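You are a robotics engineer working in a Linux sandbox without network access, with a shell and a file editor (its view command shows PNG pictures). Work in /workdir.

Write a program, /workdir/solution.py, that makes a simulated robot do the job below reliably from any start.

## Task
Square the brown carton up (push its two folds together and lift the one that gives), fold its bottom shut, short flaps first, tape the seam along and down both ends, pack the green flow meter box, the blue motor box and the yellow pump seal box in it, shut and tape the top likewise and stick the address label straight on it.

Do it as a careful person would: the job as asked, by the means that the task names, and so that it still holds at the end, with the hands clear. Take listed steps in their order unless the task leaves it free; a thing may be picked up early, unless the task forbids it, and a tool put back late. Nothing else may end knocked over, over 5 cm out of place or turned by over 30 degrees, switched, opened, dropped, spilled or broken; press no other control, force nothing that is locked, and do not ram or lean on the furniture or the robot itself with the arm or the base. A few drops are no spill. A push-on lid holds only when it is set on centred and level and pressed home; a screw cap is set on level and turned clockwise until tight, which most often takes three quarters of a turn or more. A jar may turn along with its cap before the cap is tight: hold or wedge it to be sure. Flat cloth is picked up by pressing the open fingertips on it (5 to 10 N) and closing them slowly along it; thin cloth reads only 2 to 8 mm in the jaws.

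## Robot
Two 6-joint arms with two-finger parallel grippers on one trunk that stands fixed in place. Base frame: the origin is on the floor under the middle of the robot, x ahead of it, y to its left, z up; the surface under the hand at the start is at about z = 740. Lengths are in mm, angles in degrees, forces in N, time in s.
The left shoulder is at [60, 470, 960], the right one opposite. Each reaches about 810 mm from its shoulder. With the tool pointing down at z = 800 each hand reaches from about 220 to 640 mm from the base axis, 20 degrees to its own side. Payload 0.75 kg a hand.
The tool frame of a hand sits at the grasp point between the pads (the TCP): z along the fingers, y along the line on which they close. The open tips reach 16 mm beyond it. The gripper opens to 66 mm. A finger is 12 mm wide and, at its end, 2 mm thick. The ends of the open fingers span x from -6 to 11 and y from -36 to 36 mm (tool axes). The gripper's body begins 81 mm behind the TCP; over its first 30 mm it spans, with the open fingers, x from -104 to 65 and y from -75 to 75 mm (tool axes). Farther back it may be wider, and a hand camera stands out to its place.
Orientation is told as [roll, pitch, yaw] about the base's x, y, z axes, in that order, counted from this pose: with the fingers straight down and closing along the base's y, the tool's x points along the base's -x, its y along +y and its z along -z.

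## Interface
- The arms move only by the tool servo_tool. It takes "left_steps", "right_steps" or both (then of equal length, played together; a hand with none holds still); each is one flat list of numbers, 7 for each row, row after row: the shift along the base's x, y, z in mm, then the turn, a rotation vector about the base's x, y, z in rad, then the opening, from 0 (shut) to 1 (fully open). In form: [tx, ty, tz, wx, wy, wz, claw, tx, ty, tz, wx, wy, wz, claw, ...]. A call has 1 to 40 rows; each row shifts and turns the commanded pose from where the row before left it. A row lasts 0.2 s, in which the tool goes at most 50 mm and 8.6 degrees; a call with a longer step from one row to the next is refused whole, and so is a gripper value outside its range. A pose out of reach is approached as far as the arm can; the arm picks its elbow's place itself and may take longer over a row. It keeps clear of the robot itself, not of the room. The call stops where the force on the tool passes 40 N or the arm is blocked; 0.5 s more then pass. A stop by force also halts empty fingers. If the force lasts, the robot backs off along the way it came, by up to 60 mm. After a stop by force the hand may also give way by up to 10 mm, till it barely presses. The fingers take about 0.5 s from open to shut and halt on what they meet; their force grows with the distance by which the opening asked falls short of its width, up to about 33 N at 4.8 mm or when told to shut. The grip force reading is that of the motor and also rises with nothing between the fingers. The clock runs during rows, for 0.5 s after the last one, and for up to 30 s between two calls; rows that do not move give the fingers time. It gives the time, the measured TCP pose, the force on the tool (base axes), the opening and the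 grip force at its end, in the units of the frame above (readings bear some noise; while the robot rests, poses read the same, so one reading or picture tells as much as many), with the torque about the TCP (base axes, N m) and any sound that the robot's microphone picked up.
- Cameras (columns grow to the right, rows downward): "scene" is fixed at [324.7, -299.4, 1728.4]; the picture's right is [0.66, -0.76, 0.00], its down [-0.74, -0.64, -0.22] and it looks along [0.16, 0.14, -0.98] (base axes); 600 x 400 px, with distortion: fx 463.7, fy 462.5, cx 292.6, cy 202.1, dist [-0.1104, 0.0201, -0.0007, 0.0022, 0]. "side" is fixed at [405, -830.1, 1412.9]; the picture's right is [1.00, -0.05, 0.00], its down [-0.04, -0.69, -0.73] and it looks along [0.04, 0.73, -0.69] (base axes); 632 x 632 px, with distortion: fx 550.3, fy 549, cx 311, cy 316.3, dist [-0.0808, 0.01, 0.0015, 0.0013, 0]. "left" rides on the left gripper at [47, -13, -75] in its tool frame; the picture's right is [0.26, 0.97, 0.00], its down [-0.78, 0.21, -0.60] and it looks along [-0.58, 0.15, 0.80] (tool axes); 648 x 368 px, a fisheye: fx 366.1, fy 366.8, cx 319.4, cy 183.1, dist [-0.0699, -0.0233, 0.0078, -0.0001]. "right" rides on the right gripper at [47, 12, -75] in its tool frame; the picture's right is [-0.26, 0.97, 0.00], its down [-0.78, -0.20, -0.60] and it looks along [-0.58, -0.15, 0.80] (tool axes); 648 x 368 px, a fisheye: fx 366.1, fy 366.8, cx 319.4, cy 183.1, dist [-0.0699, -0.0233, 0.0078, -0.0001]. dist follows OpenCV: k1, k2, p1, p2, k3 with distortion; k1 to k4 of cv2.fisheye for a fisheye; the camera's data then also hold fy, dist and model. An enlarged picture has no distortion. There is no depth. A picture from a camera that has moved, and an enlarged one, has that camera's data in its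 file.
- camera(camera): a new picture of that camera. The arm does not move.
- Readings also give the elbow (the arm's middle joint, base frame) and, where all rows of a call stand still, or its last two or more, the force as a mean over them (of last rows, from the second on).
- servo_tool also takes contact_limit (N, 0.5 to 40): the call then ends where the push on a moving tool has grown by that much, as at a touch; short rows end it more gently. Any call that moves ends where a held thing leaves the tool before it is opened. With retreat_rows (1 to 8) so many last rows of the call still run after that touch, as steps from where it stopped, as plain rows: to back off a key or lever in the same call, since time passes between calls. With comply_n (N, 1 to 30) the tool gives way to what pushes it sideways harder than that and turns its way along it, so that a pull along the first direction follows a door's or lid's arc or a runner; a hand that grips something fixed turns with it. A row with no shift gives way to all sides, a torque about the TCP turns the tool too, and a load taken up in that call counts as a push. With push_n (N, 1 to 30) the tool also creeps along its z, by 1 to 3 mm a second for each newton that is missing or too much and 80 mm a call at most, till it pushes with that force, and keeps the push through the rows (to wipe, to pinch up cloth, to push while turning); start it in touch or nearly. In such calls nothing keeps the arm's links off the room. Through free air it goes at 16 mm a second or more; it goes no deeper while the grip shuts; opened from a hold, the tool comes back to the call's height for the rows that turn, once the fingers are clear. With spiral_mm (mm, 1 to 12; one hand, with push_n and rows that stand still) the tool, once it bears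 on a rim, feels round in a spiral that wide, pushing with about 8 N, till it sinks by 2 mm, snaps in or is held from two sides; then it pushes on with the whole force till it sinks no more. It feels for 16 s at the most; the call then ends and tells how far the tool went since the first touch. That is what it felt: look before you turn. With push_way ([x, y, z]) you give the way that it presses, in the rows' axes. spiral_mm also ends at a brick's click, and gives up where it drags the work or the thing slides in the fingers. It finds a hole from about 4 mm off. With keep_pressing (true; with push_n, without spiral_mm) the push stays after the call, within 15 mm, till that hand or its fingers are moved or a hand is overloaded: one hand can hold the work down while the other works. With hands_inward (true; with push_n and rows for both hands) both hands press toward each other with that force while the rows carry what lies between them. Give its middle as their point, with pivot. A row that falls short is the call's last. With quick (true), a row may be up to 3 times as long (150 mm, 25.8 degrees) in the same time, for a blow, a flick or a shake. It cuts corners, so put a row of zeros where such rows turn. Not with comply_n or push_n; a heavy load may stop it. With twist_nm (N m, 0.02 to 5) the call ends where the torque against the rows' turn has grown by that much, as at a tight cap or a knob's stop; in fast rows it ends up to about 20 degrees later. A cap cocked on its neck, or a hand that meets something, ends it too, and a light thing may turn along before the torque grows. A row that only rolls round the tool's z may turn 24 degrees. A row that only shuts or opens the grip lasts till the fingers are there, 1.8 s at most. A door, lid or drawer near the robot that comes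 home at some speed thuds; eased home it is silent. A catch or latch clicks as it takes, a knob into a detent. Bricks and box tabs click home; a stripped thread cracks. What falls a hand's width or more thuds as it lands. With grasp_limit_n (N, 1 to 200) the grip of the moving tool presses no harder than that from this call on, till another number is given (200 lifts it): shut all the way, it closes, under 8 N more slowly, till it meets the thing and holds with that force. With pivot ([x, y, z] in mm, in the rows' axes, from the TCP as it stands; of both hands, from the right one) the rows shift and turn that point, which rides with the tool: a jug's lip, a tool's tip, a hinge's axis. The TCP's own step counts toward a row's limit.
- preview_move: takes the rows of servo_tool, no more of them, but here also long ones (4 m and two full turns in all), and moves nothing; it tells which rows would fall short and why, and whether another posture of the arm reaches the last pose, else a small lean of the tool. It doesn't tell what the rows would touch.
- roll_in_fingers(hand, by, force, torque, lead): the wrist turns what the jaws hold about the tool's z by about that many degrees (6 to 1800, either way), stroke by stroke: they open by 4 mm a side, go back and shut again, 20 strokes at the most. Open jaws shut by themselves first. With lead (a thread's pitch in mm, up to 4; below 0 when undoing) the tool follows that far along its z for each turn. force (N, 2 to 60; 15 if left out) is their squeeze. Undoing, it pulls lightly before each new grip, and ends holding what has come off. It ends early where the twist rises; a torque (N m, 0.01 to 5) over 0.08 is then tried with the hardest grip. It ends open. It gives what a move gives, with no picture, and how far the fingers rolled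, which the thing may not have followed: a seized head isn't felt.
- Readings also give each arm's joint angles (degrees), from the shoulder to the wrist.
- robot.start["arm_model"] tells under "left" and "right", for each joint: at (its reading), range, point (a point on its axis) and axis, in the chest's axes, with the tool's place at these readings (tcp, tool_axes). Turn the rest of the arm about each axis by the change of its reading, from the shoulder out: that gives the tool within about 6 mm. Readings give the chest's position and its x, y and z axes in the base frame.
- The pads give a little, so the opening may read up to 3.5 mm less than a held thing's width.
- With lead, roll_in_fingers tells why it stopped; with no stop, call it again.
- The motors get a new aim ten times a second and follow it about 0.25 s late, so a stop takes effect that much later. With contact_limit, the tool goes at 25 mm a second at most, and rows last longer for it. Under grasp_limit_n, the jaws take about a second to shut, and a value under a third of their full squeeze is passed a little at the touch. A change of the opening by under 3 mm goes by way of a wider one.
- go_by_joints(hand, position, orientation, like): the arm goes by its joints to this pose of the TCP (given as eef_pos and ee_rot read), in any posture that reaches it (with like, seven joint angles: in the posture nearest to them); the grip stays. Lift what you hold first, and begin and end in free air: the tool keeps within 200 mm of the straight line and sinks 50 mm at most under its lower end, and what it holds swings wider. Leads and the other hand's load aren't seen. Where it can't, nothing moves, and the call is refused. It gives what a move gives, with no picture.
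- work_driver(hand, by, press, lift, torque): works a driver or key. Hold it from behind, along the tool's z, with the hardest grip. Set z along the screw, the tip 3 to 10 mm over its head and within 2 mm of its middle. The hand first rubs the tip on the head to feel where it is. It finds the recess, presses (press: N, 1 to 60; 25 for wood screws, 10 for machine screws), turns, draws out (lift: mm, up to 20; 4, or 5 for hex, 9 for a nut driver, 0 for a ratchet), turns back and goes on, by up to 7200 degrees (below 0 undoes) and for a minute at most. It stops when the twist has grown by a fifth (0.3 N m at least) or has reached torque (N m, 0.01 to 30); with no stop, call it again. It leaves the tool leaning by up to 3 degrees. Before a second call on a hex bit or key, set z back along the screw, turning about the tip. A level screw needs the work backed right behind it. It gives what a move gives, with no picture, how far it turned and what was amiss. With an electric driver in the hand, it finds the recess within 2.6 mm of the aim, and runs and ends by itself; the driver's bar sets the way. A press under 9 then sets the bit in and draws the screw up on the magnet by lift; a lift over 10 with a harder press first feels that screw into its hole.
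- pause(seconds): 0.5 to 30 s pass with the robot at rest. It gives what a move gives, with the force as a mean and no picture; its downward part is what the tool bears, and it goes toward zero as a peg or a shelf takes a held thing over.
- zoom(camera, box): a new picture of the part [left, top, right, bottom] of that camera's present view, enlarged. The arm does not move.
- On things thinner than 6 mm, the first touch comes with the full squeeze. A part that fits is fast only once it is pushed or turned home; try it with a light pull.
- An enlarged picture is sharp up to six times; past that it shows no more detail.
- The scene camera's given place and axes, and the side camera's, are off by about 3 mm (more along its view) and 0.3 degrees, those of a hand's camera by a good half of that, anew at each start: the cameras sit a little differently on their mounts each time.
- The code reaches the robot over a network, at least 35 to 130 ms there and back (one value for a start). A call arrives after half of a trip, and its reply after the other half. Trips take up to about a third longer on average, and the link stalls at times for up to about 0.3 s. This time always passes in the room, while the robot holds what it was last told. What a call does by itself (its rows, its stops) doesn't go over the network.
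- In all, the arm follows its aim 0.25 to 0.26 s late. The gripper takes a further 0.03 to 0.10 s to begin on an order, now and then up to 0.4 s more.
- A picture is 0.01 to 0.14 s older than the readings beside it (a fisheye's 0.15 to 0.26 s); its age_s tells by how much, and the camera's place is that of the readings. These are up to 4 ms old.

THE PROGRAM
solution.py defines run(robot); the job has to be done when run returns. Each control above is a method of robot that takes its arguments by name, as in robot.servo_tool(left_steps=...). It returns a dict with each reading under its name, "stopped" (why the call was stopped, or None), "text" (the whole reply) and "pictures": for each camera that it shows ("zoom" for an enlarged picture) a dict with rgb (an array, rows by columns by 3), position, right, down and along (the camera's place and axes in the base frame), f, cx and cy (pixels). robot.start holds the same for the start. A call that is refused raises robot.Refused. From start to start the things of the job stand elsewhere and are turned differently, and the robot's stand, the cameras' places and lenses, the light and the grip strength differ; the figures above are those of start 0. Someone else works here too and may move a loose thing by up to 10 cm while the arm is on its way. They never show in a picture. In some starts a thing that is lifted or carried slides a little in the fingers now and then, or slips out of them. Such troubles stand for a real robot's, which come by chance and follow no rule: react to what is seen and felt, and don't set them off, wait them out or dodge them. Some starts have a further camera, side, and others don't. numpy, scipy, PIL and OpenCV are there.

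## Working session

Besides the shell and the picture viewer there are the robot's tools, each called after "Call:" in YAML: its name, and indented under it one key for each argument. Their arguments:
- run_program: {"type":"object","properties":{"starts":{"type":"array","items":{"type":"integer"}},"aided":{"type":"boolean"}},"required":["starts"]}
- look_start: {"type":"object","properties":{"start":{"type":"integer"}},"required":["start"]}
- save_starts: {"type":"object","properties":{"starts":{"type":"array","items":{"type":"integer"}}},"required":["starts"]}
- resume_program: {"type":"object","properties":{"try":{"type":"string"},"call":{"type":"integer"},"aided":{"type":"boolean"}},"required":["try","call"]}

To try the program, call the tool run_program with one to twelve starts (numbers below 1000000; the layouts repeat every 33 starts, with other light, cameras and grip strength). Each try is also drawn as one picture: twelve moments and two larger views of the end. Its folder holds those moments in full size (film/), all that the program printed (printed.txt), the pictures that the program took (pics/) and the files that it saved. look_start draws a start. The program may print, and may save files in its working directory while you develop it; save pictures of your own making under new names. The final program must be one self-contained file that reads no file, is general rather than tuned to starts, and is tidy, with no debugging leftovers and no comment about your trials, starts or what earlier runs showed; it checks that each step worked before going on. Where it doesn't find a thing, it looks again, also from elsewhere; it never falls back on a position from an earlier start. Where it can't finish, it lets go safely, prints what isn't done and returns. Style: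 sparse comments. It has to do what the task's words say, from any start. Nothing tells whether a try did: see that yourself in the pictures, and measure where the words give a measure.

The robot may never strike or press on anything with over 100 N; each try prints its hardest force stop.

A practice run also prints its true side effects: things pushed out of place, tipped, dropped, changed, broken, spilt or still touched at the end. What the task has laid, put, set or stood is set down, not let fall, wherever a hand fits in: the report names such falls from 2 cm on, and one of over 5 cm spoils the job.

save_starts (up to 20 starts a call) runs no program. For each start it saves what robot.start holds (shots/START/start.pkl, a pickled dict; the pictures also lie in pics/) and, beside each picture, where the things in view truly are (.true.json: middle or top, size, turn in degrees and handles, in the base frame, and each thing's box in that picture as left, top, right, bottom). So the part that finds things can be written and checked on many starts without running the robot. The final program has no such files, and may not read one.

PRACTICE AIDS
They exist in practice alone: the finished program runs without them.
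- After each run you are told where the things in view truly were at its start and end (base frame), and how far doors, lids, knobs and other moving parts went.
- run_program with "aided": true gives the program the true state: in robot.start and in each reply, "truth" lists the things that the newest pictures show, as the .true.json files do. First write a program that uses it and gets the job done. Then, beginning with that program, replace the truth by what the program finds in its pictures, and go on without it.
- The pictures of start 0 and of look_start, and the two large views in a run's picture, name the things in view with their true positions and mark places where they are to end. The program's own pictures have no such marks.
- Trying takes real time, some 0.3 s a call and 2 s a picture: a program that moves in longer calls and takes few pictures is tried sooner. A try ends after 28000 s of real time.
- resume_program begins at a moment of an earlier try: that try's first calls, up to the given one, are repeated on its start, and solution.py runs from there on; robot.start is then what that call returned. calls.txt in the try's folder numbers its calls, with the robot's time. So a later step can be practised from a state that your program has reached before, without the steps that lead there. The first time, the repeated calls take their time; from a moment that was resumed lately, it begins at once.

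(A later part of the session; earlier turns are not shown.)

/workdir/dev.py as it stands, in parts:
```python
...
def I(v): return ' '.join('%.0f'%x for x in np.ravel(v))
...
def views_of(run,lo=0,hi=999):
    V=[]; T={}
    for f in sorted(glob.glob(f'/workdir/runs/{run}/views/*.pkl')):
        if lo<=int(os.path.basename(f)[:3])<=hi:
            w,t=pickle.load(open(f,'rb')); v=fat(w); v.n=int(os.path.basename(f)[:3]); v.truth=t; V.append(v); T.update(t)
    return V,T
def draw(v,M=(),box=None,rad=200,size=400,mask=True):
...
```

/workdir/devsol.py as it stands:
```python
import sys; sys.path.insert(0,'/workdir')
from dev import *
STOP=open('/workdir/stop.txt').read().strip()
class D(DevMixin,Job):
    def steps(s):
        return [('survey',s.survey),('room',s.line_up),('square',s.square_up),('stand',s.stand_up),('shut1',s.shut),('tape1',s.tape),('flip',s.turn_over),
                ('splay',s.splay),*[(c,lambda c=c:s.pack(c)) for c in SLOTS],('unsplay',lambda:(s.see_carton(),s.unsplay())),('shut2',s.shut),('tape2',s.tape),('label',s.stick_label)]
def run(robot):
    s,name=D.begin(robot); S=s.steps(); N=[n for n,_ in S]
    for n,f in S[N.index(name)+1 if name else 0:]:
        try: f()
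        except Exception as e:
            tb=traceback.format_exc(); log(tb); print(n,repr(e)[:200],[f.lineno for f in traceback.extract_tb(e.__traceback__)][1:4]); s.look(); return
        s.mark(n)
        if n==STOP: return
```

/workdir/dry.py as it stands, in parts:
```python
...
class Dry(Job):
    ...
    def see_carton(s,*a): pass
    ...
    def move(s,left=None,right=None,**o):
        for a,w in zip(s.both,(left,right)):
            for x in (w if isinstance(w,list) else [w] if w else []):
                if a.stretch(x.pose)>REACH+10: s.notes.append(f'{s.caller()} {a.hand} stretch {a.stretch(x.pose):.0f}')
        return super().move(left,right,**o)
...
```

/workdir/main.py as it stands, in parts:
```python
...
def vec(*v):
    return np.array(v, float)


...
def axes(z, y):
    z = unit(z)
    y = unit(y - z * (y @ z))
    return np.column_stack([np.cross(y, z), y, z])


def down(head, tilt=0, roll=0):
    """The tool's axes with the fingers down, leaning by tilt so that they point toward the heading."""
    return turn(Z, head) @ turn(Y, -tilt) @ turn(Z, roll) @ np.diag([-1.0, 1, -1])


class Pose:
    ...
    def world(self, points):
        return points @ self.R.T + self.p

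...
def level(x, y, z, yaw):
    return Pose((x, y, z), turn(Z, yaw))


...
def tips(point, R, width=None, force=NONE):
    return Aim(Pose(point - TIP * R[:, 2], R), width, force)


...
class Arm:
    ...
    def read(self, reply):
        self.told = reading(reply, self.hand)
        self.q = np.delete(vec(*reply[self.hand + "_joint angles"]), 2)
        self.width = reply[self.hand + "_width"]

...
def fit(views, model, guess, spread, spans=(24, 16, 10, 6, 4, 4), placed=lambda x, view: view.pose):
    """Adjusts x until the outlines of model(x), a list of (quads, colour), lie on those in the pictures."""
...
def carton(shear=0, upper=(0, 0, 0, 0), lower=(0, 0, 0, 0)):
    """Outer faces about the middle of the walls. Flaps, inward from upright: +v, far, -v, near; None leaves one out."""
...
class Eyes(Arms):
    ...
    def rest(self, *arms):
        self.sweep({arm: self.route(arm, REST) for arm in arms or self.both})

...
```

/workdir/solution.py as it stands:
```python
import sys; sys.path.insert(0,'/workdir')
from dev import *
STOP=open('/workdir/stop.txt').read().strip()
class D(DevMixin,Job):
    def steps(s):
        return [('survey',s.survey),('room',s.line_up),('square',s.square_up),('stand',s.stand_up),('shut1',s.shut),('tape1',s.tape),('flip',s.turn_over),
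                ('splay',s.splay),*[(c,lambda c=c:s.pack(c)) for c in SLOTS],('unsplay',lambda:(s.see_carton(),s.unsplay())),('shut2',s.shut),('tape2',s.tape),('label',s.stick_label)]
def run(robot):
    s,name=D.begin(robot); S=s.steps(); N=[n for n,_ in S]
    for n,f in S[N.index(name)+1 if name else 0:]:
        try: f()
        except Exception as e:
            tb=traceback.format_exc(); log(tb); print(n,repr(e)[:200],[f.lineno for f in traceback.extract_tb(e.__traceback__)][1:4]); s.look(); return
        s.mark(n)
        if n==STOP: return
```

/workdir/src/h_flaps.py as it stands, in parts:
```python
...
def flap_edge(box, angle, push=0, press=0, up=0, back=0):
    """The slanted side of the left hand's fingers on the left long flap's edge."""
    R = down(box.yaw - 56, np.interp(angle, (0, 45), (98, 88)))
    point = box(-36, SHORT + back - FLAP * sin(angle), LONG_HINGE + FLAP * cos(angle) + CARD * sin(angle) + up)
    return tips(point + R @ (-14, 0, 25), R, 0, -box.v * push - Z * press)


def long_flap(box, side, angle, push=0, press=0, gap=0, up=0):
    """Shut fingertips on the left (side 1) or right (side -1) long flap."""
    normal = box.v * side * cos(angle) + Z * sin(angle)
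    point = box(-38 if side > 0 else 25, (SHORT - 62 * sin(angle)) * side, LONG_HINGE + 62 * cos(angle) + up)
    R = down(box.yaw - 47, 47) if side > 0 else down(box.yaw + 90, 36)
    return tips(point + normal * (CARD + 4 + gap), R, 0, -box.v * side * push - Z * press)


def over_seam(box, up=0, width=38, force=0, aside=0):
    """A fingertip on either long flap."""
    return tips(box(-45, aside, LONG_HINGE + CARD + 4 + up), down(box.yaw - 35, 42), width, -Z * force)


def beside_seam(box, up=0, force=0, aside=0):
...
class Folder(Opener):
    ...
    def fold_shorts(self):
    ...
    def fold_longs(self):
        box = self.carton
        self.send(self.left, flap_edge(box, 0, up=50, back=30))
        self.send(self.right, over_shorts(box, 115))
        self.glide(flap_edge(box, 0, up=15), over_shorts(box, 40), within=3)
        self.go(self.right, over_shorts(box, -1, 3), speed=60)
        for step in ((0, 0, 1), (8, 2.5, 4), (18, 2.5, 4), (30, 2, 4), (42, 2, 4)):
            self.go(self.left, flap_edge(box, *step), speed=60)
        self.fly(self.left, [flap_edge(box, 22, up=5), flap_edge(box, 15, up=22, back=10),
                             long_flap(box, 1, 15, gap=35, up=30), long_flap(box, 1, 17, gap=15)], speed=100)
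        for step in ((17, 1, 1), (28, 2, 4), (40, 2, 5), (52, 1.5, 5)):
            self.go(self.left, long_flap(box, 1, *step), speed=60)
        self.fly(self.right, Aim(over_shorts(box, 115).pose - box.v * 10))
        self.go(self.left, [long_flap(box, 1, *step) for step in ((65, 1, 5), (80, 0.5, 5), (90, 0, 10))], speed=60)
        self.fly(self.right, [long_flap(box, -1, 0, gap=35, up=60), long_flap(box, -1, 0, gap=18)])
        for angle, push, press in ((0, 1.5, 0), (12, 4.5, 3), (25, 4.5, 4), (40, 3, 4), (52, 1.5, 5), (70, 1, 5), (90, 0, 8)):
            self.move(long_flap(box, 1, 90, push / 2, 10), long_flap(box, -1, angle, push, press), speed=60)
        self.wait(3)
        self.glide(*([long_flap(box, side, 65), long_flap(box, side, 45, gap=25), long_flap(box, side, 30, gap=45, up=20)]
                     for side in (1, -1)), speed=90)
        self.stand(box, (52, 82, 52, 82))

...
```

Call:
run_program:
  starts: [3,11,27]
  aided: true

```text
start 3: the program ran to its end; ended at 353 s after 218 calls; force stops 0; side effects: pk gun is still touched; picture: runs/066_start3/film.png
truly, at the start (base frame, mm): brown carton middle [455.0, -151.0, 742.0], turned -90.0 degrees; green flow meter box middle [321.0, 191.0, 759.0], turned 165.0 degrees; brown carton inside top [410.0, -151.0, 823.0], turned -90.0 degrees; blue motor box middle [414.0, 177.0, 760.0], turned 81.0 degrees; yellow pump seal box middle [555.0, 5.0, 754.0], turned -178.0 degrees; address label middle [518.0, 160.0, 815.0], turned -90.0 degrees; brown carton back wall middle [455.0, -311.0, 751.0], turned to 178.0 degrees (shut 90.0, open 0.0); brown carton back top flap middle [546.0, -311.0, 751.0], turned to 0.0 degrees (shut 90.0, open 0.0); brown carton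 back bottom flap middle [363.0, -311.0, 751.0], turned to 0.0 degrees (shut 90.0, open 0.0); brown carton right bottom flap middle [367.0, -336.0, 745.0], turned to -0.0 degrees (shut 90.0, open 0.0); brown carton left wall middle [455.0, -126.0, 748.0], turned to 2.0 degrees (shut 90.0, open 0.0); brown carton front top flap middle [546.0, -151.0, 742.0], turned to 0.0 degrees (shut 90.0, open 0.0); brown carton front bottom flap middle [363.0, -151.0, 742.0], turned to 0.0 degrees (shut 90.0, open 0.0); brown carton left top flap middle [542.0, -126.0, 748.0], turned to 0.0 degrees (shut 90.0, open 0.0); brown carton left bottom flap middle [367.0, -126.0, 748.0], turned to 0.0 degrees (shut 90.0, open 0.0); label feeder middle [551.0, 160.0, 777.0], turned -90.0 degrees
truly, at the end (base frame, mm): brown carton middle [462.0, 7.0, 871.0], turned 159.0 degrees; green flow meter box middle [321.0, 191.0, 759.0], turned 165.0 degrees; brown carton inside top [433.0, -70.0, 916.0], turned 159.0 degrees; blue motor box middle [414.0, 177.0, 760.0], turned 81.0 degrees; yellow pump seal box middle [294.0, 92.0, 754.0], turned -94.0 degrees; address label middle [518.0, 160.0, 815.0], turned -90.0 degrees; red tape gun middle [283.0, -596.0, 1004.0], turned 156.0 degrees
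truly, parts that move: brown carton back wall turns from 90 (shut) to 0 (open) degrees: 178 at the start, 45 to 178 on the way, 92.2 at the end; brown carton back top flap turns from 90 (shut) to 0 (open) degrees: 0 at the start, -5.9 to 4.9 on the way, -1.2 at the end; brown carton back bottom flap turns from 90 (shut) to 0 (open) degrees: 0 at the start, -2.9 to 13.7 on the way, 1.3 at the end; brown carton right bottom flap turns from 90 (shut) to 0 (open) degrees: -0 at the start, -0 to 140.6 on the way, 85.8 at the end; brown carton left wall turns from 90 (shut) to 0 (open) degrees: 2 at the start, 2 to 135 on the way, 87.8 at the end; brown carton front top flap turns from 90 (shut) to 0 (open) degrees: 0 at the start, -1.7 to 17.4 on the way, 6.5 at the end; brown carton front bottom flap turns from 90 (shut) to 0 (open) degrees: 0 at the start, 0 to 90.3 on the way, 53.1 at the end; brown carton left top flap turns from 90 (shut) to 0 (open) degrees: 0 at the start, 0 to 0 on the way, -0 at the end
tape1 Trouble('cannot find the carton') [1651, 1465, 861]

start 11: the program ran to its end; ended at 406 s after 260 calls; force stops 0; side effects: pk carton back is still touched; pk gun is still touched; pk carton is still touched; picture: runs/066_start11/film.png
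truly, at the start (base frame, mm): brown carton middle [390.0, -139.0, 742.0], turned -92.0 degrees; green flow meter box middle [351.0, 129.0, 759.0], turned -3.0 degrees; brown carton inside top [346.0, -138.0, 823.0], turned -92.0 degrees; blue motor box middle [428.0, 18.0, 760.0], turned 27.0 degrees; yellow pump seal box middle [437.0, 229.0, 754.0], turned 64.0 degrees; address label middle [561.0, 178.0, 815.0], turned -115.0 degrees; brown carton left bottom flap middle [304.0, -112.0, 748.0], turned to 0.0 degrees (shut 90.0, open 0.0); brown carton front bottom flap middle [299.0, -137.0, 742.0], turned to 0.0 degrees (shut 90.0, open 0.0); brown carton left wall middle [391.0, -114.0, 748.0], turned to 2.0 degrees (shut 90.0, open 0.0); brown carton back bottom flap middle [295.0, -296.0, 751.0], turned to 0.0 degrees (shut 90.0, open 0.0); brown carton back wall middle [386.0, -299.0, 751.0], turned to 178.0 degrees (shut 90.0, open 0.0); brown carton left top flap middle [478.0, -116.0, 748.0], turned to 0.0 degrees (shut 90.0, open 0.0); brown carton front top flap middle [482.0, -142.0, 742.0], turned to 0.0 degrees (shut 90.0, open 0.0); label feeder middle [591.0, 165.0, 777.0], turned -115.0 degrees; brown carton back top flap middle [477.0, -301.0, 751.0], turned to 0.0 degrees (shut 90.0, open 0.0)
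truly, at the end (base frame, mm): brown carton middle [332.0, 31.0, 944.0], turned 130.0 degrees; green flow meter box middle [305.0, 143.0, 759.0], turned -138.0 degrees; blue motor box middle [504.0, 68.0, 760.0], turned 46.0 degrees; yellow pump seal box middle [437.0, 229.0, 754.0], turned 64.0 degrees; address label middle [561.0, 178.0, 815.0], turned -115.0 degrees; red tape gun middle [75.0, 55.0, 1046.0], turned 32.0 degrees; brown carton left top flap middle [395.0, -59.0, 825.0], turned to -0.0 degrees (shut 90.0, open 0.0); brown carton left wall middle [354.0, -94.0, 893.0], turned to 91.7 degrees (shut 90.0, open 0.0); brown carton front top flap middle [376.0, 68.0, 872.0], turned to -1.0 degrees (shut 90.0, open 0.0); brown carton left bottom flap middle [304.0, -83.0, 932.0], turned to 86.0 degrees (shut 90.0, open 0.0); brown carton front bottom flap middle [277.0, -15.0, 983.0], turned to 53.0 degrees (shut 90.0, open 0.0); brown carton back top flap middle [281.0, -19.0, 772.0], turned to 1.9 degrees (shut 90.0, open 0.0); brown carton back wall middle [237.0, -56.0, 843.0], turned to 88.3 degrees (shut 90.0, open 0.0); brown carton right bottom flap middle [220.0, 20.0, 932.0], turned to 88.7 degrees (shut 90.0, open 0.0); brown carton right top flap middle [257.0, 104.0, 825.0], turned to 0.2 degrees (shut 90.0, open 0.0); brown carton right wall middle [216.0, 69.0, 893.0], turned to 91.7 degrees (shut 90.0, open 0.0)
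truly, parts that move: brown carton left bottom flap turns from 90 (shut) to 0 (open) degrees: 0 at the start, 0 to 140.9 on the way, 86 at the end; brown carton front bottom flap turns from 90 (shut) to 0 (open) degrees: 0 at the start, 0 to 90.4 on the way, 53 at the end; brown carton left wall turns from 90 (shut) to 0 (open) degrees: 2 at the start, 2 to 135 on the way, 91.7 at the end; brown carton back bottom flap turns from 90 (shut) to 0 (open) degrees: 0 at the start, -2.4 to 12.6 on the way, 1 at the end; brown carton back wall turns from 90 (shut) to 0 (open) degrees: 178 at the start, 45 to 178 on the way, 88.3 at the end; brown carton left top flap turns from 90 (shut) to 0 (open) degrees: 0 at the start, 0 to 0 on the way, -0 at the end; brown carton front top flap turns from 90 (shut) to 0 (open) degrees: 0 at the start, -1 to 12.9 on the way, -1 at the end; brown carton back top flap turns from 90 (shut) to 0 (open) degrees: 0 at the start, -4.6 to 3.6 on the way, 1.9 at the end
tape1 Trouble('the tape does not come off the gun') [1676]

start 27: the program ran to its end; ended at 325 s after 208 calls; force stops 0; side effects: pk carton front bottom is still touched; pk gun is still touched; picture: runs/066_start27/film.png
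truly, at the start (base frame, mm): brown carton middle [480.0, -80.0, 742.0], turned -90.0 degrees; green flow meter box middle [431.0, 215.0, 759.0], turned 76.0 degrees; brown carton inside top [435.0, -80.0, 823.0], turned -90.0 degrees; blue motor box middle [554.0, 81.0, 760.0], turned 123.0 degrees; yellow pump seal box middle [335.0, 253.0, 754.0], turned -42.0 degrees; address label middle [568.0, 210.0, 815.0], turned -90.0 degrees; brown carton left bottom flap middle [393.0, -55.0, 748.0], turned to 0.0 degrees (shut 90.0, open 0.0); brown carton front bottom flap middle [389.0, -80.0, 742.0], turned to 0.0 degrees (shut 90.0, open 0.0); brown carton back bottom flap middle [389.0, -240.0, 751.0], turned to 0.0 degrees (shut 90.0, open 0.0); label feeder middle [601.0, 210.0, 777.0], turned -90.0 degrees; brown carton right bottom flap middle [393.0, -265.0, 745.0], turned to -0.0 degrees (shut 90.0, open 0.0); brown carton left wall middle [480.0, -55.0, 748.0], turned to 2.0 degrees (shut 90.0, open 0.0); brown carton back wall middle [480.0, -240.0, 751.0], turned to 178.0 degrees (shut 90.0, open 0.0); brown carton right wall middle [480.0, -265.0, 745.0], turned to 2.0 degrees (shut 90.0, open 0.0); brown carton left top flap middle [567.0, -55.0, 748.0], turned to 0.0 degrees (shut 90.0, open 0.0); brown carton front top flap middle [571.0, -80.0, 742.0], turned to 0.0 degrees (shut 90.0, open 0.0)
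truly, at the end (base frame, mm): brown carton middle [469.0, -7.0, 868.0], turned 149.0 degrees; green flow meter box middle [431.0, 215.0, 759.0], turned 76.0 degrees; brown carton inside top [428.0, -77.0, 914.0], turned 149.0 degrees; blue motor box middle [554.0, 81.0, 760.0], turned 123.0 degrees; yellow pump seal box middle [335.0, 253.0, 754.0], turned -42.0 degrees; address label middle [568.0, 210.0, 815.0], turned -90.0 degrees; brown carton front bottom flap middle [449.0, -41.0, 920.0], turned to 90.3 degrees (shut 90.0, open 0.0); brown carton left bottom flap middle [484.0, -109.0, 917.0], turned to 90.0 degrees (shut 90.0, open 0.0); red tape gun middle [108.0, 93.0, 1050.0], turned -27.0 degrees; brown carton left wall middle [518.0, -131.0, 870.0], turned to 88.4 degrees (shut 90.0, open 0.0); brown carton back bottom flap middle [393.0, -128.0, 957.0], turned to 28.8 degrees (shut 90.0, open 0.0); brown carton right bottom flap middle [369.0, -43.0, 917.0], turned to 90.0 degrees (shut 90.0, open 0.0); brown carton back wall middle [382.0, -146.0, 871.0], turned to 91.6 degrees (shut 90.0, open 0.0); brown carton front top flap middle [463.0, -18.0, 779.0], turned to 15.7 degrees (shut 90.0, open 0.0); brown carton right wall middle [334.0, -22.0, 870.0], turned to 88.4 degrees (shut 90.0, open 0.0); brown carton left top flap middle [517.0, -132.0, 782.0], turned to -0.0 degrees (shut 90.0, open 0.0)
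truly, parts that move: brown carton left bottom flap turns from 90 (shut) to 0 (open) degrees: 0 at the start, 0 to 141 on the way, 90 at the end; brown carton front bottom flap turns from 90 (shut) to 0 (open) degrees: 0 at the start, -1.5 to 90.3 on the way, 90.3 at the end; brown carton back bottom flap turns from 90 (shut) to 0 (open) degrees: 0 at the start, -3.1 to 54.9 on the way, 28.8 at the end; brown carton right bottom flap turns from 90 (shut) to 0 (open) degrees: -0 at the start, -0 to 140 on the way, 90 at the end; brown carton left wall turns from 90 (shut) to 0 (open) degrees: 2 at the start, 2 to 135 on the way, 88.4 at the end; brown carton back wall turns from 90 (shut) to 0 (open) degrees: 178 at the start, 45 to 178 on the way, 91.6 at the end; brown carton right wall turns from 90 (shut) to 0 (open) degrees: 2 at the start, 2 to 135 on the way, 88.4 at the end; brown carton left top flap turns from 90 (shut) to 0 (open) degrees: 0 at the start, 0 to 0 on the way, -0 at the end
tape1 Trouble('the tape does not come off the gun') [1676]
```

```bash
cd /workdir; W=175 ./rl 066 27 'pop|overbend|stand_up|fold_|MARK' | sed -E 's/ r[0-9]+ w[0-9]+//g' | tail -66
```

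```text
#75 100s pop:1316 L 403 -32 754 e 2 0 2 f7 F -0 -2 -5 | R 403 -417 811 e -2 4 -0 f5 F 0 2 -0 | c 426 -222 770 y-90 t0 lw=19 
#76 102s pop:1317 L 403 -32 754 e 2 0 2 f9 F 0 0 -4 | R 403 -445 797 e -0 0 1 f6 | c 426 -224 765 y-90 t0 lw=15 
#77 103s pop:1318 R 403 -443 869 e -1 -0 -0 f7 | c 426 -224 765 y-90 t0 lw=15 
#80 107s overbend:1327 R 404 -389 848 e -1 0 -1 f4 | c 426 -224 765 y-90 t0 lw=15 
#81 108s overbend:1329 L 403 -31 754 e 2 -0 2 f15 F 0 -2 -5 | c 426 -224 765 y-90 t0 lw=15 
#82 108s overbend:1330 R 404 -389 806 e -1 -0 2 f5 | c 426 -224 765 y-90 t0 lw=15 
#83 110s overbend:1331 R 404 -375 798 e -3 0 -3 f11 F -0 2 -2 | c 428 -224 764 y-90 t0 lw=15 
#84 112s overbend:1333 R 404 -344 856 e -0 0 -1 f7 F -0 3 -2 | c 429 -206 795 y-89 t0 lw=40 
#85 113s overbend:1333 R 404 -301 892 e -1 -3 -2 f6 F -0 3 -5 | c 429 -186 812 y-90 t0 lw=59 
#86 115s overbend:1333 R 404 -267 908 e -0 -3 -2 f15 F -0 3 -7 | c 429 -168 820 y-89 t0 lw=73 
#87 116s overbend:1333 R 403 -234 913 e -0 -0 -1 f14 F -0 3 -9 | c 429 -149 824 y-89 t1 lw=88 
#88 118s overbend:1336 L 402 89 914 e 1 3 -3 f13 | c 429 -148 824 y-89 t0 lw=88 
#89 120s overbend:1338 R 403 -204 911 e -2 6 -3 f12 F -0 4 -12 | c 428 -128 822 y-89 t1 lw=102 
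#90 121s overbend:1338 R 403 -168 898 e -7 8 -5 f9 F -0 4 -12 | c 426 -107 816 y-89 t2 lw=118 
#91 122s overbend:1338 R 403 -143 880 e -11 3 -13 f11 F -0 4 -12 | c 421 -98 801 y-89 t0 lw=134 
#92 123s overbend:1338 R 403 -130 865 e -5 2 1 f24 F -0 4 -12 | c 426 -88 800 y-89 t0 lw=135 
#94 138s overbend:1340 R 403 -224 913 e -3 -1 -4 f12 F 0 0 -3 | c 426 -141 822 y-87 t0 lw=102 
#95 140s overbend:1341 R 404 -254 973 e -1 -1 -1 f6 | c 428 -154 824 y-87 t0 lw=93 
#96 144s overbend:1344 L 318 590 1044 e -1 -1 2 f9 | R 318 -590 1044 e -0 2 1 f9 | C 428 -157 742 y-87 
MARK square 99 t 145
#100 151s stand_up:1365 R 273 -155 911 e -0 -2 -1 f4 | c 428 -154 824 y-87 t0 lw=93 
#101 152s stand_up:1366 R 277 -155 905 e 1 -0 0 f8 | c 428 -154 824 y-87 t0 lw=93 
#102 153s stand_up:1367 R 335 -153 905 e 1 -1 0 f8 | c 428 -154 824 y-87 t0 lw=93 
#103 154s stand_up:1368 R 335 -153 905 e 1 1 2 f8 | c 428 -152 824 y-87 t0 bb=-3 lw=93 
#104 161s stand_up:1378 R 361 -192 995 e -1 0 -1 f14 | c 398 -123 897 y150 t87 bb=-2 lw=89 
#105 162s stand_up:1379 R 361 -192 967 e -1 -1 -1 f6 F 0 0 -2 | c 399 -123 873 y150 t90 lw=89 
#106 163s stand_up:1380 R 361 -192 967 e -1 -2 -1 f4 F 0 0 -2 | c 400 -124 871 y150 t90 lw=89 
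#107 165s stand_up:1381 R 361 -192 1052 e -1 -2 2 f5 | c 400 -124 871 y150 t90 lw=89 
MARK stand 108 t 166
#112 175s fold_shorts:1475 L 274 -61 1057 e -1 -1 4 f13 | R 522 -184 1059 e -3 1 0 f16 | c 400 -124 871 y150 t90 lw=89 
#113 176s fold_shorts:1476 L 280 -64 997 e 2 1 1 f5 | R 516 -180 999 e 1 -2 -2 f19 | c 400 -124 871 y150 t90 lw=89 
#114 177s fold_shorts:1478 L 296 -73 997 e 1 1 0 f18 F 1 -1 0 | R 500 -171 999 e -1 2 -0 f19 F -1 1 0 | c 398 -122 872 y151 t90 lb=6 lw=88 rb=4 
#115 178s fold_shorts:1478 L 310 -81 995 e -0 1 0 f20 F 3 -2 -1 | R 487 -164 997 e -3 0 -3 f21 F -3 2 -1 | c 400 -126 871 y150 t90 lb=21 lw=86 rb=15 
#116 179s fold_shorts:1478 L 327 -91 986 e -1 -1 1 f20 F 3 -2 -3 | R 470 -154 988 e 0 -3 -2 f18 F -3 2 -3 | c 400 -128 871 y149 t90 lb=36 lw=86 rb=34 
#117 180s fold_shorts:1478 L 342 -100 967 e -1 -1 2 f15 F 2 -1 -4 | R 456 -146 969 e -1 -2 -1 f9 F -2 1 -4 | c 400 -128 871 y149 t90 lb=59 lw=86 rb=58 
#118 181s fold_shorts:1478 L 349 -104 939 e -1 1 -3 f8 F 0 -0 -5 | R 451 -143 940 e -2 -1 -1 f8 F -0 0 -5 | c 400 -127 871 y148 t90 lb=87 lw=88 rb=93 
#119 182s fold_shorts:1478 L 341 -99 919 e -3 4 -6 f17 F -2 1 -5 | R 461 -149 919 e -2 -3 -4 f16 F 2 -1 -5 | c 401 -128 871 y148 t90 lb=112 lw=88 rb=123 
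#120 183s fold_shorts:1478 L 328 -91 909 e 0 4 -5 f27 F -5 3 -4 | R 475 -157 909 e 2 -6 -2 f15 F 5 -3 -4 | c 398 -125 871 y148 t90 lb=141 lw=88 rb=140 
#122 191s fold_shorts:1480 L 349 -104 969 e 1 0 -4 f24 | R 451 -143 970 e 0 -1 -1 f6 | c 398 -126 871 y148 t90 lb=84 lw=88 rb=84 
#123 193s fold_shorts:1481 L 349 -104 1054 e 0 1 -4 f6 | R 451 -143 1055 e 0 -2 1 f18 | c 398 -126 871 y148 t90 lb=84 lw=88 rb=84 
#127 206s fold_longs:1486 L 426 -21 1069 e -2 3 -1 f12 | c 398 -126 871 y148 t90 lb=84 lw=88 rb=84 
#128 210s fold_longs:1487 R 385 -148 1050 e -4 1 -2 f15 | c 398 -126 871 y148 t90 lb=84 lw=88 rb=84 
#129 211s fold_longs:1488 L 410 -47 1034 e 1 0 1 f11 | R 385 -148 975 e 2 -1 2 f5 | c 398 -126 871 y148 t90 lb=84 lw=88 rb=84 
#130 212s fold_longs:1489 R 385 -148 934 e 0 -1 2 f14 F 0 0 -3 | c 398 -126 871 y148 t90 lb=90 lw=88 rb=90 
#131 213s fold_longs:1491 L 410 -47 1019 e 0 0 7 f8 F 0 0 -1 | c 398 -126 871 y148 t90 lb=90 lw=88 rb=90 
#132 214s fold_longs:1491 L 404 -57 1019 e -1 -2 6 f9 F -1 -2 -4 | c 398 -126 871 y148 t90 fb=9 lb=90 lw=88 rb=90 
#133 215s fold_longs:1491 L 397 -69 1016 e -0 -1 6 f11 F -1 -2 -4 | c 398 -126 871 y148 t90 fb=17 lb=90 lw=88 rb=90 
#134 216s fold_longs:1491 L 389 -83 1009 e 0 0 5 f12 F -1 -2 -4 | c 398 -126 871 y148 t90 fb=28 lb=90 lw=88 rb=90 
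#135 217s fold_longs:1491 L 382 -96 999 e -1 -0 4 f11 F -1 -2 -4 | c 396 -126 871 y148 t90 fb=40 lb=90 lw=88 rb=90 
#136 220s fold_longs:1492 L 408 -25 999 e -0 -0 1 f4 | c 396 -126 871 y148 t90 fb=17 lb=90 lw=88 rb=90 
#137 221s fold_longs:1495 L 400 -37 995 e -4 -1 -2 f15 F -1 -1 -1 | c 396 -126 871 y148 t90 fb=18 lb=90 lw=88 rb=90 
#138 222s fold_longs:1495 L 394 -47 992 e -2 1 -5 f13 F -1 -2 -4 | c 396 -126 871 y148 t90 fb=27 lb=90 lw=88 rb=90 
#139 223s fold_longs:1495 L 388 -56 986 e -0 3 -4 f15 F -1 -2 -5 | c 396 -128 871 y148 t90 bt=2 fb=35 lb=90 lw=88 rb=90 
#140 224s fold_longs:1495 L 383 -65 977 e 2 3 1 f14 F -1 -1 -5 | c 394 -131 871 y148 t90 bb=3 bt=5 fb=42 lb=90 lw=88 rb=90 
#141 226s fold_longs:1496 R 380 -157 1050 e 0 -0 -1 f6 | c 394 -132 871 y148 t90 bt=6 fb=43 ft=-3 lb=89 lw=88 rb=87 
#142 228s fold_longs:1497 L 374 -80 941 e -1 2 2 f16 F 0 0 -10 | c 396 -129 871 y148 t90 bt=3 fb=90 lb=90 lw=88 rb=90 
#143 230s fold_longs:1498 R 360 -238 997 e -0 0 -1 f5 | c 396 -129 871 y148 t90 bt=3 fb=90 lb=90 lw=88 rb=90 
#144 231s fold_longs:1500 L 374 -80 941 e -3 1 2 f15 F -0 -1 -10 | R 369 -223 997 e -0 1 0 f9 F 1 1 0 | c 396 -128 871 y148 t90 bt=2 fb=90 lb=90 lw=88 rb=90 
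#145 232s fold_longs:1500 L 374 -80 941 e -9 -3 2 f16 F -1 -2 -10 | R 376 -211 998 e -0 1 -3 f12 F 2 4 -3 | c 400 -122 871 y148 t90 bb=6 bt=-3 fb=90 ft=6 lb=90 lw=
#146 233s fold_longs:1500 L 374 -80 941 e -10 -3 -1 f13 F -1 -2 -10 | R 383 -200 995 e -2 1 -6 f13 F 2 4 -4 | c 407 -111 871 y148 t90 bb=5 fb=90 ft=8 lb=90 lw=88 r
#147 234s fold_longs:1500 L 374 -80 941 e -7 0 -2 f15 F -1 -1 -10 | R 391 -187 988 e -2 -2 -2 f13 F 2 3 -4 | c 410 -106 870 y148 t90 bb=13 bt=-4 fb=90 ft=11 lb=90 
#148 235s fold_longs:1500 L 374 -80 941 e -2 4 -6 f12 F -0 -1 -10 | R 396 -178 980 e -1 -3 -2 f14 F 1 1 -5 | c 415 -98 870 y149 t89 bb=14 bt=-8 fb=90 ft=17 lb=90 l
#149 236s fold_longs:1500 L 374 -80 941 e -1 5 -7 f14 F -0 -0 -10 | R 402 -169 964 e 1 -2 4 f13 F 1 1 -5 | c 416 -96 869 y149 t89 bb=30 bt=-5 fb=90 ft=18 lb=90 lw=
#150 237s fold_longs:1500 L 374 -80 941 e -1 5 -7 f11 F 0 0 -10 | R 406 -163 943 e 1 -0 10 f20 F 0 0 -8 | c 416 -96 869 y149 t89 bb=55 bt=-5 fb=90 ft=18 lb=90 lw=8
#152 243s fold_longs:1502 L 414 -15 1033 e -1 1 -3 f6 | R 365 -228 1035 e -0 -1 2 f9 | c 422 -88 871 y149 t90 bb=29 fb=51 ft=7 lb=89 lw=88 rb=88 
MARK shut1 156 t 249
```

```bash
cd /workdir
grep -E 'MARK|fold_longs:1500' runs/066_start3/log.txt runs/066_start11/log.txt | sed -E 's/ r[0-9]+ w[0-9]+//g; s/.*log.txt://' | cut -c1-200 | grep -v -E 'survey|room|square' | head -20; ls runs/066_start27/views | tail -22 | tr '\n' ' '
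```

```text
MARK stand 128 t 193
#167 260s fold_longs:1500 L 372 -75 941 e -3 1 2 f15 F -0 -1 -10 | R 370 -217 997 e 0 1 -0 f10 F 1 1 0 | c 400 -122 871 y148 t90 bb=3 fb=90 ft=3 lb=90 lw=89 rb=90 
#168 261s fold_longs:1500 L 372 -75 941 e -10 -3 1 f14 F -1 -2 -10 | R 377 -206 998 e 0 3 -2 f10 F 2 4 -3 | c 405 -113 871 y148 t90 bb=6 bt=-2 fb=90 ft=9 lb=90 lw=89 rb=90 
#169 262s fold_longs:1500 L 372 -75 941 e -10 -3 -2 f12 F -1 -2 -10 | R 384 -194 995 e -1 1 -5 f12 F 2 4 -4 | c 410 -104 871 y149 t90 bb=8 fb=90 ft=7 lb=90 lw=89 rb=90 
#170 263s fold_longs:1500 L 372 -75 941 e -6 0 -4 f14 F -1 -1 -10 | R 391 -181 988 e 1 -0 -0 f13 F 2 3 -4 | c 416 -98 870 y150 t90 bb=14 bt=-4 fb=90 ft=11 lb=90 lw=89 rb=92 
#171 264s fold_longs:1500 L 372 -75 941 e -1 5 -7 f13 F -0 -1 -10 | R 397 -173 980 e 1 -3 -4 f12 F 1 1 -5 | c 421 -88 870 y151 t89 bb=12 bt=-6 fb=90 ft=16 lb=90 lw=89 rb=94 
#172 265s fold_longs:1500 L 372 -75 941 e 4 8 -9 f11 F -0 -0 -10 | R 403 -163 964 e 0 -6 -9 f13 F 1 1 -5 | c 430 -77 870 y157 t89 bb=6 fb=90 ft=17 lb=90 lw=88 rb=97 
#173 266s fold_longs:1500 L 372 -75 941 e 5 9 -11 f11 F 0 0 -10 | R 406 -157 943 e -4 -8 -13 f10 F 0 0 -8 | c 432 -72 870 y159 t89 bt=-3 fb=90 ft=17 lb=90 lw=88 rb=98 
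MARK shut1 184 t 295
MARK stand 158 t 243
#196 309s fold_longs:1500 L 365 -78 941 e -4 -0 1 f14 F -0 -1 -10 | R 359 -220 997 e -1 1 0 f10 F 1 1 0 | c 387 -125 871 y148 t90 fb=90 lb=90 lw=89 rb=90 
#197 310s fold_longs:1500 L 365 -78 941 e -10 -5 1 f13 F -1 -2 -10 | R 366 -209 998 e -2 1 -3 f11 F 2 4 -3 | c 391 -118 871 y148 t90 bb=5 bt=-2 fb=90 ft=6 lb=90 lw=89 rb=90 
#198 312s fold_longs:1500 L 365 -78 941 e -11 -4 -3 f11 F -1 -2 -10 | R 374 -197 995 e -2 -1 -4 f13 F 2 4 -4 | c 396 -110 871 y148 t90 bb=9 fb=90 ft=4 lb=91 lw=89 rb=91 
#199 312s fold_longs:1500 L 365 -78 941 e -6 -1 -5 f13 F -1 -1 -10 | R 381 -185 988 e -1 -3 0 f12 F 2 3 -4 | c 402 -104 871 y149 t90 bb=13 bt=-5 fb=90 ft=9 lb=91 lw=88 rb=92 
#200 314s fold_longs:1500 L 365 -78 941 e -3 3 -8 f10 F -0 -1 -10 | R 387 -176 980 e -1 -5 -7 f11 F 1 1 -5 | c 408 -92 870 y152 t90 bb=8 bt=-4 fb=90 ft=12 lb=90 lw=88 rb=95 
#201 315s fold_longs:1500 L 365 -78 941 e 4 7 -9 f11 F -0 -0 -10 | R 393 -167 964 e -2 -8 -10 f12 F 1 1 -5 | c 416 -84 871 y158 t89 bb=4 fb=90 ft=12 lb=90 lw=88 rb=96 
#202 316s fold_longs:1500 L 365 -78 941 e 4 7 -10 f10 F 0 0 -10 | R 396 -161 943 e -4 -10 -8 f11 F 0 0 -8 | c 418 -80 870 y159 t89 bt=-3 fb=90 ft=12 lb=90 lw=88 rb=97 
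MARK shut1 208 t 328
063_scene.pkl 064_side.pkl 067_scene.pkl 068_side.pkl 078_scene.pkl 079_side.pkl 097_scene.pkl 098_side.pkl 110_scene.pkl 111_side.pkl 125_scene.pkl 126_side.pkl 154_scene.pkl 155_side.pkl 158_scene.pkl 159_side.pkl 169_scene.pkl 170_side.pkl 175_scene.pkl 176_side.pkl 207_scene.pkl 208_side.pkl 
```

```bash
cd /workdir; cat > t9.py <<'E'
from dev import *
for run,n in (('066_start27',110),('066_start27',125),('066_start27',154),('066_start3',182),('066_start11',206)):
    V,T=views_of(run,n,n+1); c=(vec(*T['C']['centre'])+T['back wall']['centre'])/2 if 'C' in T and 'back wall' in T else None
    print(run,n,None if c is None else I([*c[:2],T['C']['yaw']-180]),[(k[:7],T[k]['now']) for k in T if 'bottom flap' in k or k=='left wall'])
    def model(x): return [(level(x[0],x[1],872,x[2]).world(carton(x[3],x[4:],(0,)*4)),'brown')]
    G=[(0,0,0,0),(0,82,0,82),(52,86,52,86),(52,86,25,86),(52,86,3,86),(3,86,52,86),(90,90,90,90)]
    for g in G:
        f=fit(V,model,(400,-120,-30,0,*g),(20,20,8,2,8,4,8,4),(40,28,18,12,7,4,4)); print('    ',g,I(f.x),'%.2f %.0f'%f[1:])
E
./py t9.py
```

```text
066_start27 110 400 -124 -30 [('back bo', -0.1)]
     (0, 0, 0, 0) 402 -124 -30 0 3 0 1 0 0.73 1925
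     (0, 82, 0, 82) 403 -125 -30 1 3 82 1 82 0.61 1418
     (52, 86, 52, 86) 403 -125 -30 1 52 86 49 86 0.39 900
     (52, 86, 25, 86) 403 -125 -30 1 52 86 1 86 0.56 1192
     (52, 86, 3, 86) 403 -125 -30 1 52 86 1 86 0.54 1147
     (3, 86, 52, 86) 403 -125 -30 1 3 86 49 86 0.50 1184
     (90, 90, 90, 90) 403 -125 -30 1 90 90 90 90 0.41 931
066_start27 125 398 -126 -32 [('back bo', -1.4)]
     (0, 0, 0, 0) 399 -127 -32 2 2 1 0 11 0.66 1962
     (0, 82, 0, 82) 399 -127 -32 2 2 82 0 86 0.89 2057
     (52, 86, 52, 86) 399 -127 -32 2 48 85 49 83 0.60 1493
     (52, 86, 25, 86) 399 -127 -32 2 48 85 28 83 0.64 1529
     (52, 86, 3, 86) 399 -127 -32 2 48 85 -0 83 0.80 1779
     (3, 86, 52, 86) 399 -127 -32 2 2 85 49 87 0.72 1809
     (90, 90, 90, 90) 398 -126 -32 2 90 90 83 90 0.58 1268
066_start27 154 None []
     (0, 0, 0, 0) 420 -92 -32 1 0 2 -0 12 0.45 1334
     (0, 82, 0, 82) 421 -92 -33 0 0 82 0 83 0.55 1282
     (52, 86, 52, 86) 422 -88 -31 2 44 86 39 85 0.77 1864
     (52, 86, 25, 86) 422 -88 -30 3 58 86 33 85 0.83 1977
     (52, 86, 3, 86) 420 -93 -32 2 53 86 -11 86 0.66 1474
     (3, 86, 52, 86) 422 -88 -31 2 3 86 39 85 0.67 1673
     (90, 90, 90, 90) 422 -88 -30 3 90 90 85 89 0.58 1362
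066_start3 182 430 -68 -21 [('back bo', 1.3), ('right b', 85.8), ('front b', 53.1), ('left bo', 88.8), ('left wa', 87.8)]
     (0, 0, 0, 0) 391 -139 -21 0 5 0 0 0 0.57 218
     (0, 82, 0, 82) 391 -140 -21 -0 5 82 0 82 0.43 166
     (52, 86, 52, 86) 429 -72 -21 2 54 87 52 86 0.89 711
     (52, 86, 25, 86) 429 -72 -21 2 54 87 25 86 0.89 711
     (52, 86, 3, 86) 429 -72 -21 2 54 87 3 86 0.89 711
     (3, 86, 52, 86) 404 -135 -21 0 11 86 52 86 0.50 188
     (90, 90, 90, 90) 430 -72 -21 2 96 88 90 90 0.83 660
066_start11 206 None [('back bo', 1.4)]
     (0, 0, 0, 0) 409 -75 -21 -0 4 1 3 0 0.43 829
     (0, 82, 0, 82) 418 -86 -21 3 -1 82 8 81 0.76 1465
     (52, 86, 52, 86) 417 -87 -21 3 49 88 50 85 0.69 1159
     (52, 86, 25, 86) 419 -83 -24 1 52 90 23 85 0.60 958
     (52, 86, 3, 86) 421 -79 -21 2 57 89 2 86 0.94 1381
     (3, 86, 52, 86) 417 -87 -21 3 -1 88 51 85 0.78 1279
     (90, 90, 90, 90) 417 -87 -22 2 87 89 84 90 0.65 929
```

```bash
cd /workdir; cat > t10.py <<'E'
from dev import *
ims=[]
for run,n in [a.split(':') for a in sys.argv[1:]]:
    V,T=views_of(run,int(n),int(n)+1); ims+=[draw(v,box=(410,-110,880),rad=330,size=380) for v in V]
while len(ims)%4: ims.append(ims[0]*0)
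cv2.imwrite('v/s.png',np.vstack([np.hstack(ims[i:i+4]) for i in range(0,len(ims),4)]))
E
./py t10.py 066_start3:182 066_start27:110
```

```text
(no output)
```

View /workdir/v/s.png

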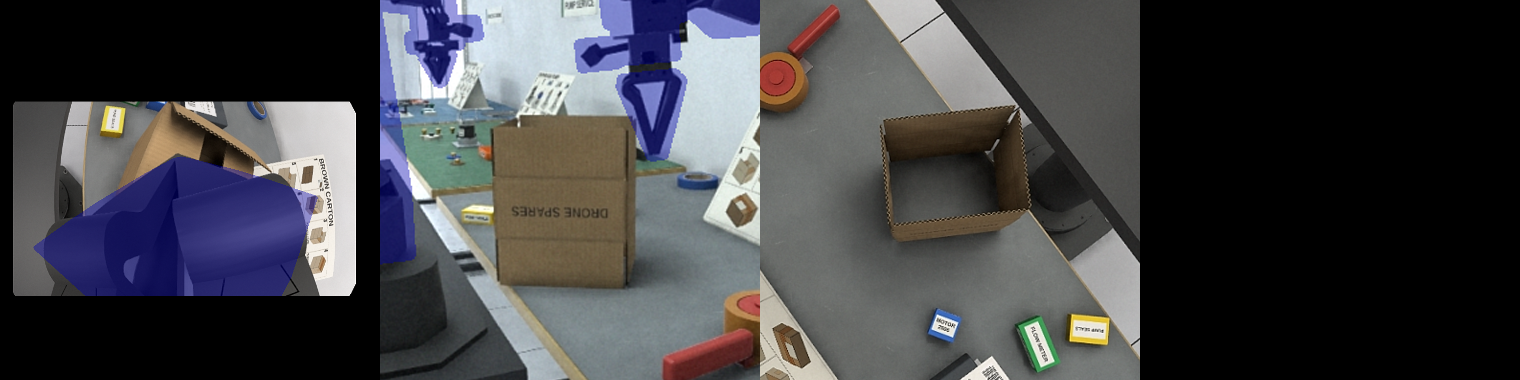

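```bash
cd /workdir; python3 - <<'E'
h=open('src/h_flaps.py').read()
a=h.index('def long_flap'); b=h.index('def over_seam')
h=h[:a]+'''def long_flap(box, side, angle, push=0, press=0, gap=0, up=0):
    """A fingertip on the left (side 1) or right (side -1) long flap. The left's other finger comes to lie on the wall."""
    u, reach = (-38, 56) if side > 0 else (25, 64)
    normal = box.v * side * cos(angle) + Z * sin(angle)
    point = box(u, (SHORT - reach * sin(angle)) * side, LONG_HINGE + reach * cos(angle) + up) + normal * (CARD + 4 + gap)
    force = -box.v * side * push - Z * press
    if side < 0:
        return tips(point, down(box.yaw + 90, 36), 0, force)
    R = axes(down(box.yaw - 37, 42)[:, 2], box.v)
    return tips(point + R[:, 1] * JAW / 2, R, JAW, force)


'''+h[b:]
h=h.replace('''        self.fly(self.left, [flap_edge(box, 22, up=5), flap_edge(box, 15, up=22, back=10),
                             long_flap(box, 1, 15, gap=35, up=30), long_flap(box, 1, 17, gap=15)], speed=100)
''','''        self.fly(self.left, [flap_edge(box, 22, up=5), flap_edge(box, 15, up=22, back=10),
                             long_flap(box, 1, 15, gap=35, up=35), long_flap(box, 1, 17, gap=15)], speed=100)
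''')
h=h.replace("(90, 0, 10))], speed=60)","(90, 1, 9))], speed=60)")
h=h.replace("for angle, push, press in ((0, 1.5, 0), (12, 4.5, 3), (25, 4.5, 4), (40, 3, 4), (52, 1.5, 5), (70, 1, 5), (90, 0, 8)):\n            self.move(long_flap(box, 1, 90, push / 2, 10)","for angle, push, press in ((0, 1.5, 0), (12, 4.5, 2), (25, 5, 3), (40, 4, 4), (55, 3, 5), (72, 1.5, 5), (90, 0, 8)):\n            self.move(long_flap(box, 1, 90, push, 9)")
open('src/h_flaps.py','w').write(h)
d=open('devsol.py').read()
d=d.replace("('shut1',s.shut)","('shorts1',s.a),('shut1',s.b)").replace("('shut2',s.shut)","('shorts2',s.a),('shut2',s.b)")
d=d.replace("    def steps(s):","    def a(s): s.rest(); s.see_carton(); s.fold_shorts(); s.rest()\n    def b(s): s.see_carton(); s.fold_longs(); s.rest(); s.see_carton()\n    def steps(s):")
open('devsol.py','w').write(d)
E
./mk; cp devsol.py solution.py; echo tape1 > stop.txt; H=1 V=1 ./py dry.py 27 | grep -E 'fold_longs|unsplay|=>' | cut -c1-170 | awk 'NR>9 && NR<27 || /unsplay/ || /\{/'
```

```text
fold_longs:1495 2 l 382 -89 999 q 49 36 88 125 47 -137 | {'l-hand:fin4-/fin-6': -5}
fold_longs:1496 17 l 427 5 984 q 47 24 81 22 37 -4 | {'l-hand:fin41/mount': -9}
fold_longs:1499 2 l 420 -8 979 q 49 25 81 21 36 -1 | 
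fold_longs:1499 1 l 415 -17 977 q 50 26 80 19 35 1 | 
fold_longs:1499 1 l 410 -26 971 q 51 27 79 18 35 2 | 
fold_longs:1499 1 l 405 -34 964 q 52 28 79 18 34 4 | 
fold_longs:1500 5 r 382 -150 1050 q 45 13 75 1 84 -4 | 
fold_longs:1501 5 l 397 -48 931 q 54 31 80 18 29 4 | 
fold_longs:1502 8 r 364 -232 999 q 29 -11 122 27 41 -47 | 
fold_longs:1504 2 l 397 -48 931 q 54 31 80 18 29 4 | r 373 -216 999 q 31 -8 119 26 40 -45 | 
fold_longs:1504 2 l 397 -48 931 q 54 31 80 18 29 4 | r 380 -205 1000 q 32 -6 117 25 40 -43 | 
fold_longs:1504 2 l 397 -48 931 q 54 31 80 18 29 4 | r 387 -192 997 q 33 -4 114 25 39 -42 | 
fold_longs:1504 2 l 397 -48 931 q 54 31 80 18 29 4 | r 395 -179 989 q 34 -1 112 24 38 -41 | 
fold_longs:1504 2 l 397 -48 931 q 54 31 80 18 29 4 | r 401 -168 978 q 35 2 111 25 36 -41 | 
fold_longs:1504 2 l 397 -48 931 q 54 31 80 18 29 4 | r 406 -159 962 q 36 5 111 26 33 -42 | 
fold_longs:1504 2 l 397 -48 931 q 54 31 80 18 29 4 | r 409 -155 943 q 36 7 112 28 30 -44 | 
fold_longs:1506 8 l 433 16 1018 q 46 22 78 21 42 -3 | r 370 -222 1037 q 30 -12 114 23 47 -41 | 
unsplay:1557 17 l 461 64 889 q 39 28 94 44 27 -34 | r 338 -277 908 q 23 -9 140 49 28 -77 | 
unsplay:1558 2 l 449 43 882 q 42 30 93 43 24 -30 | r 350 -256 901 q 26 -5 137 50 25 -76 | 
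unsplay:1560 2 l 442 30 891 q 44 29 91 39 25 -24 | r 358 -242 910 q 28 -4 134 46 26 -70 | 
unsplay:1560 2 l 433 15 899 q 46 29 90 34 25 -19 | r 368 -226 919 q 30 -2 130 41 27 -63 | 
unsplay:1560 2 l 424 -2 902 q 48 30 88 31 25 -13 | r 379 -207 922 q 32 1 125 38 27 -59 | 
unsplay:1561 5 l 451 46 937 q 42 25 89 33 31 -20 | r 350 -256 957 q 26 -12 131 35 35 -59 | 
fold_longs:1495 2 l 382 -89 921 q 49 45 88 132 53 -147 | {'l-hand:fin4-/fin-6': -5}
fold_longs:1496 17 l 427 5 906 q 47 29 88 31 26 -14 | {'l-hand:fin41/mount': -9}
      fold_longs:1495 {'l-hand:fin4-/fin-6': -5}
      fold_longs:1496 {'l-hand:fin41/mount': -9}
```

```bash
cd /workdir; python3 - <<'E'
h=open('src/h_flaps.py').read()
h=h.replace("long_flap(box, 1, 15, gap=35, up=35), long_flap(box, 1, 17, gap=15)], speed=100)","Aim(long_flap(box, 1, 15, gap=35, up=25).pose), long_flap(box, 1, 17, gap=15)], speed=100)")
open('src/h_flaps.py','w').write(h)
E
./mk; H=1 ./py dry.py 27 | cut -c1-150
```

```text
27 675s 420 -150 -90 0  slidelr Lg22>323,134 [10] Rg22>454,-110 Lb14>323,152 [6] Rb30>383,-69 Ly6>323,152 [2] Ry30>407,-172 => ok
      fold_longs:1495 {'l-hand:fin4-/fin-6': -5}
      fold_longs:1496 {'l-hand:fin41/mount': -3}
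      tape:1676 {'r-plat': -3}
      stick_label:1699 {'l-label': -2}
```

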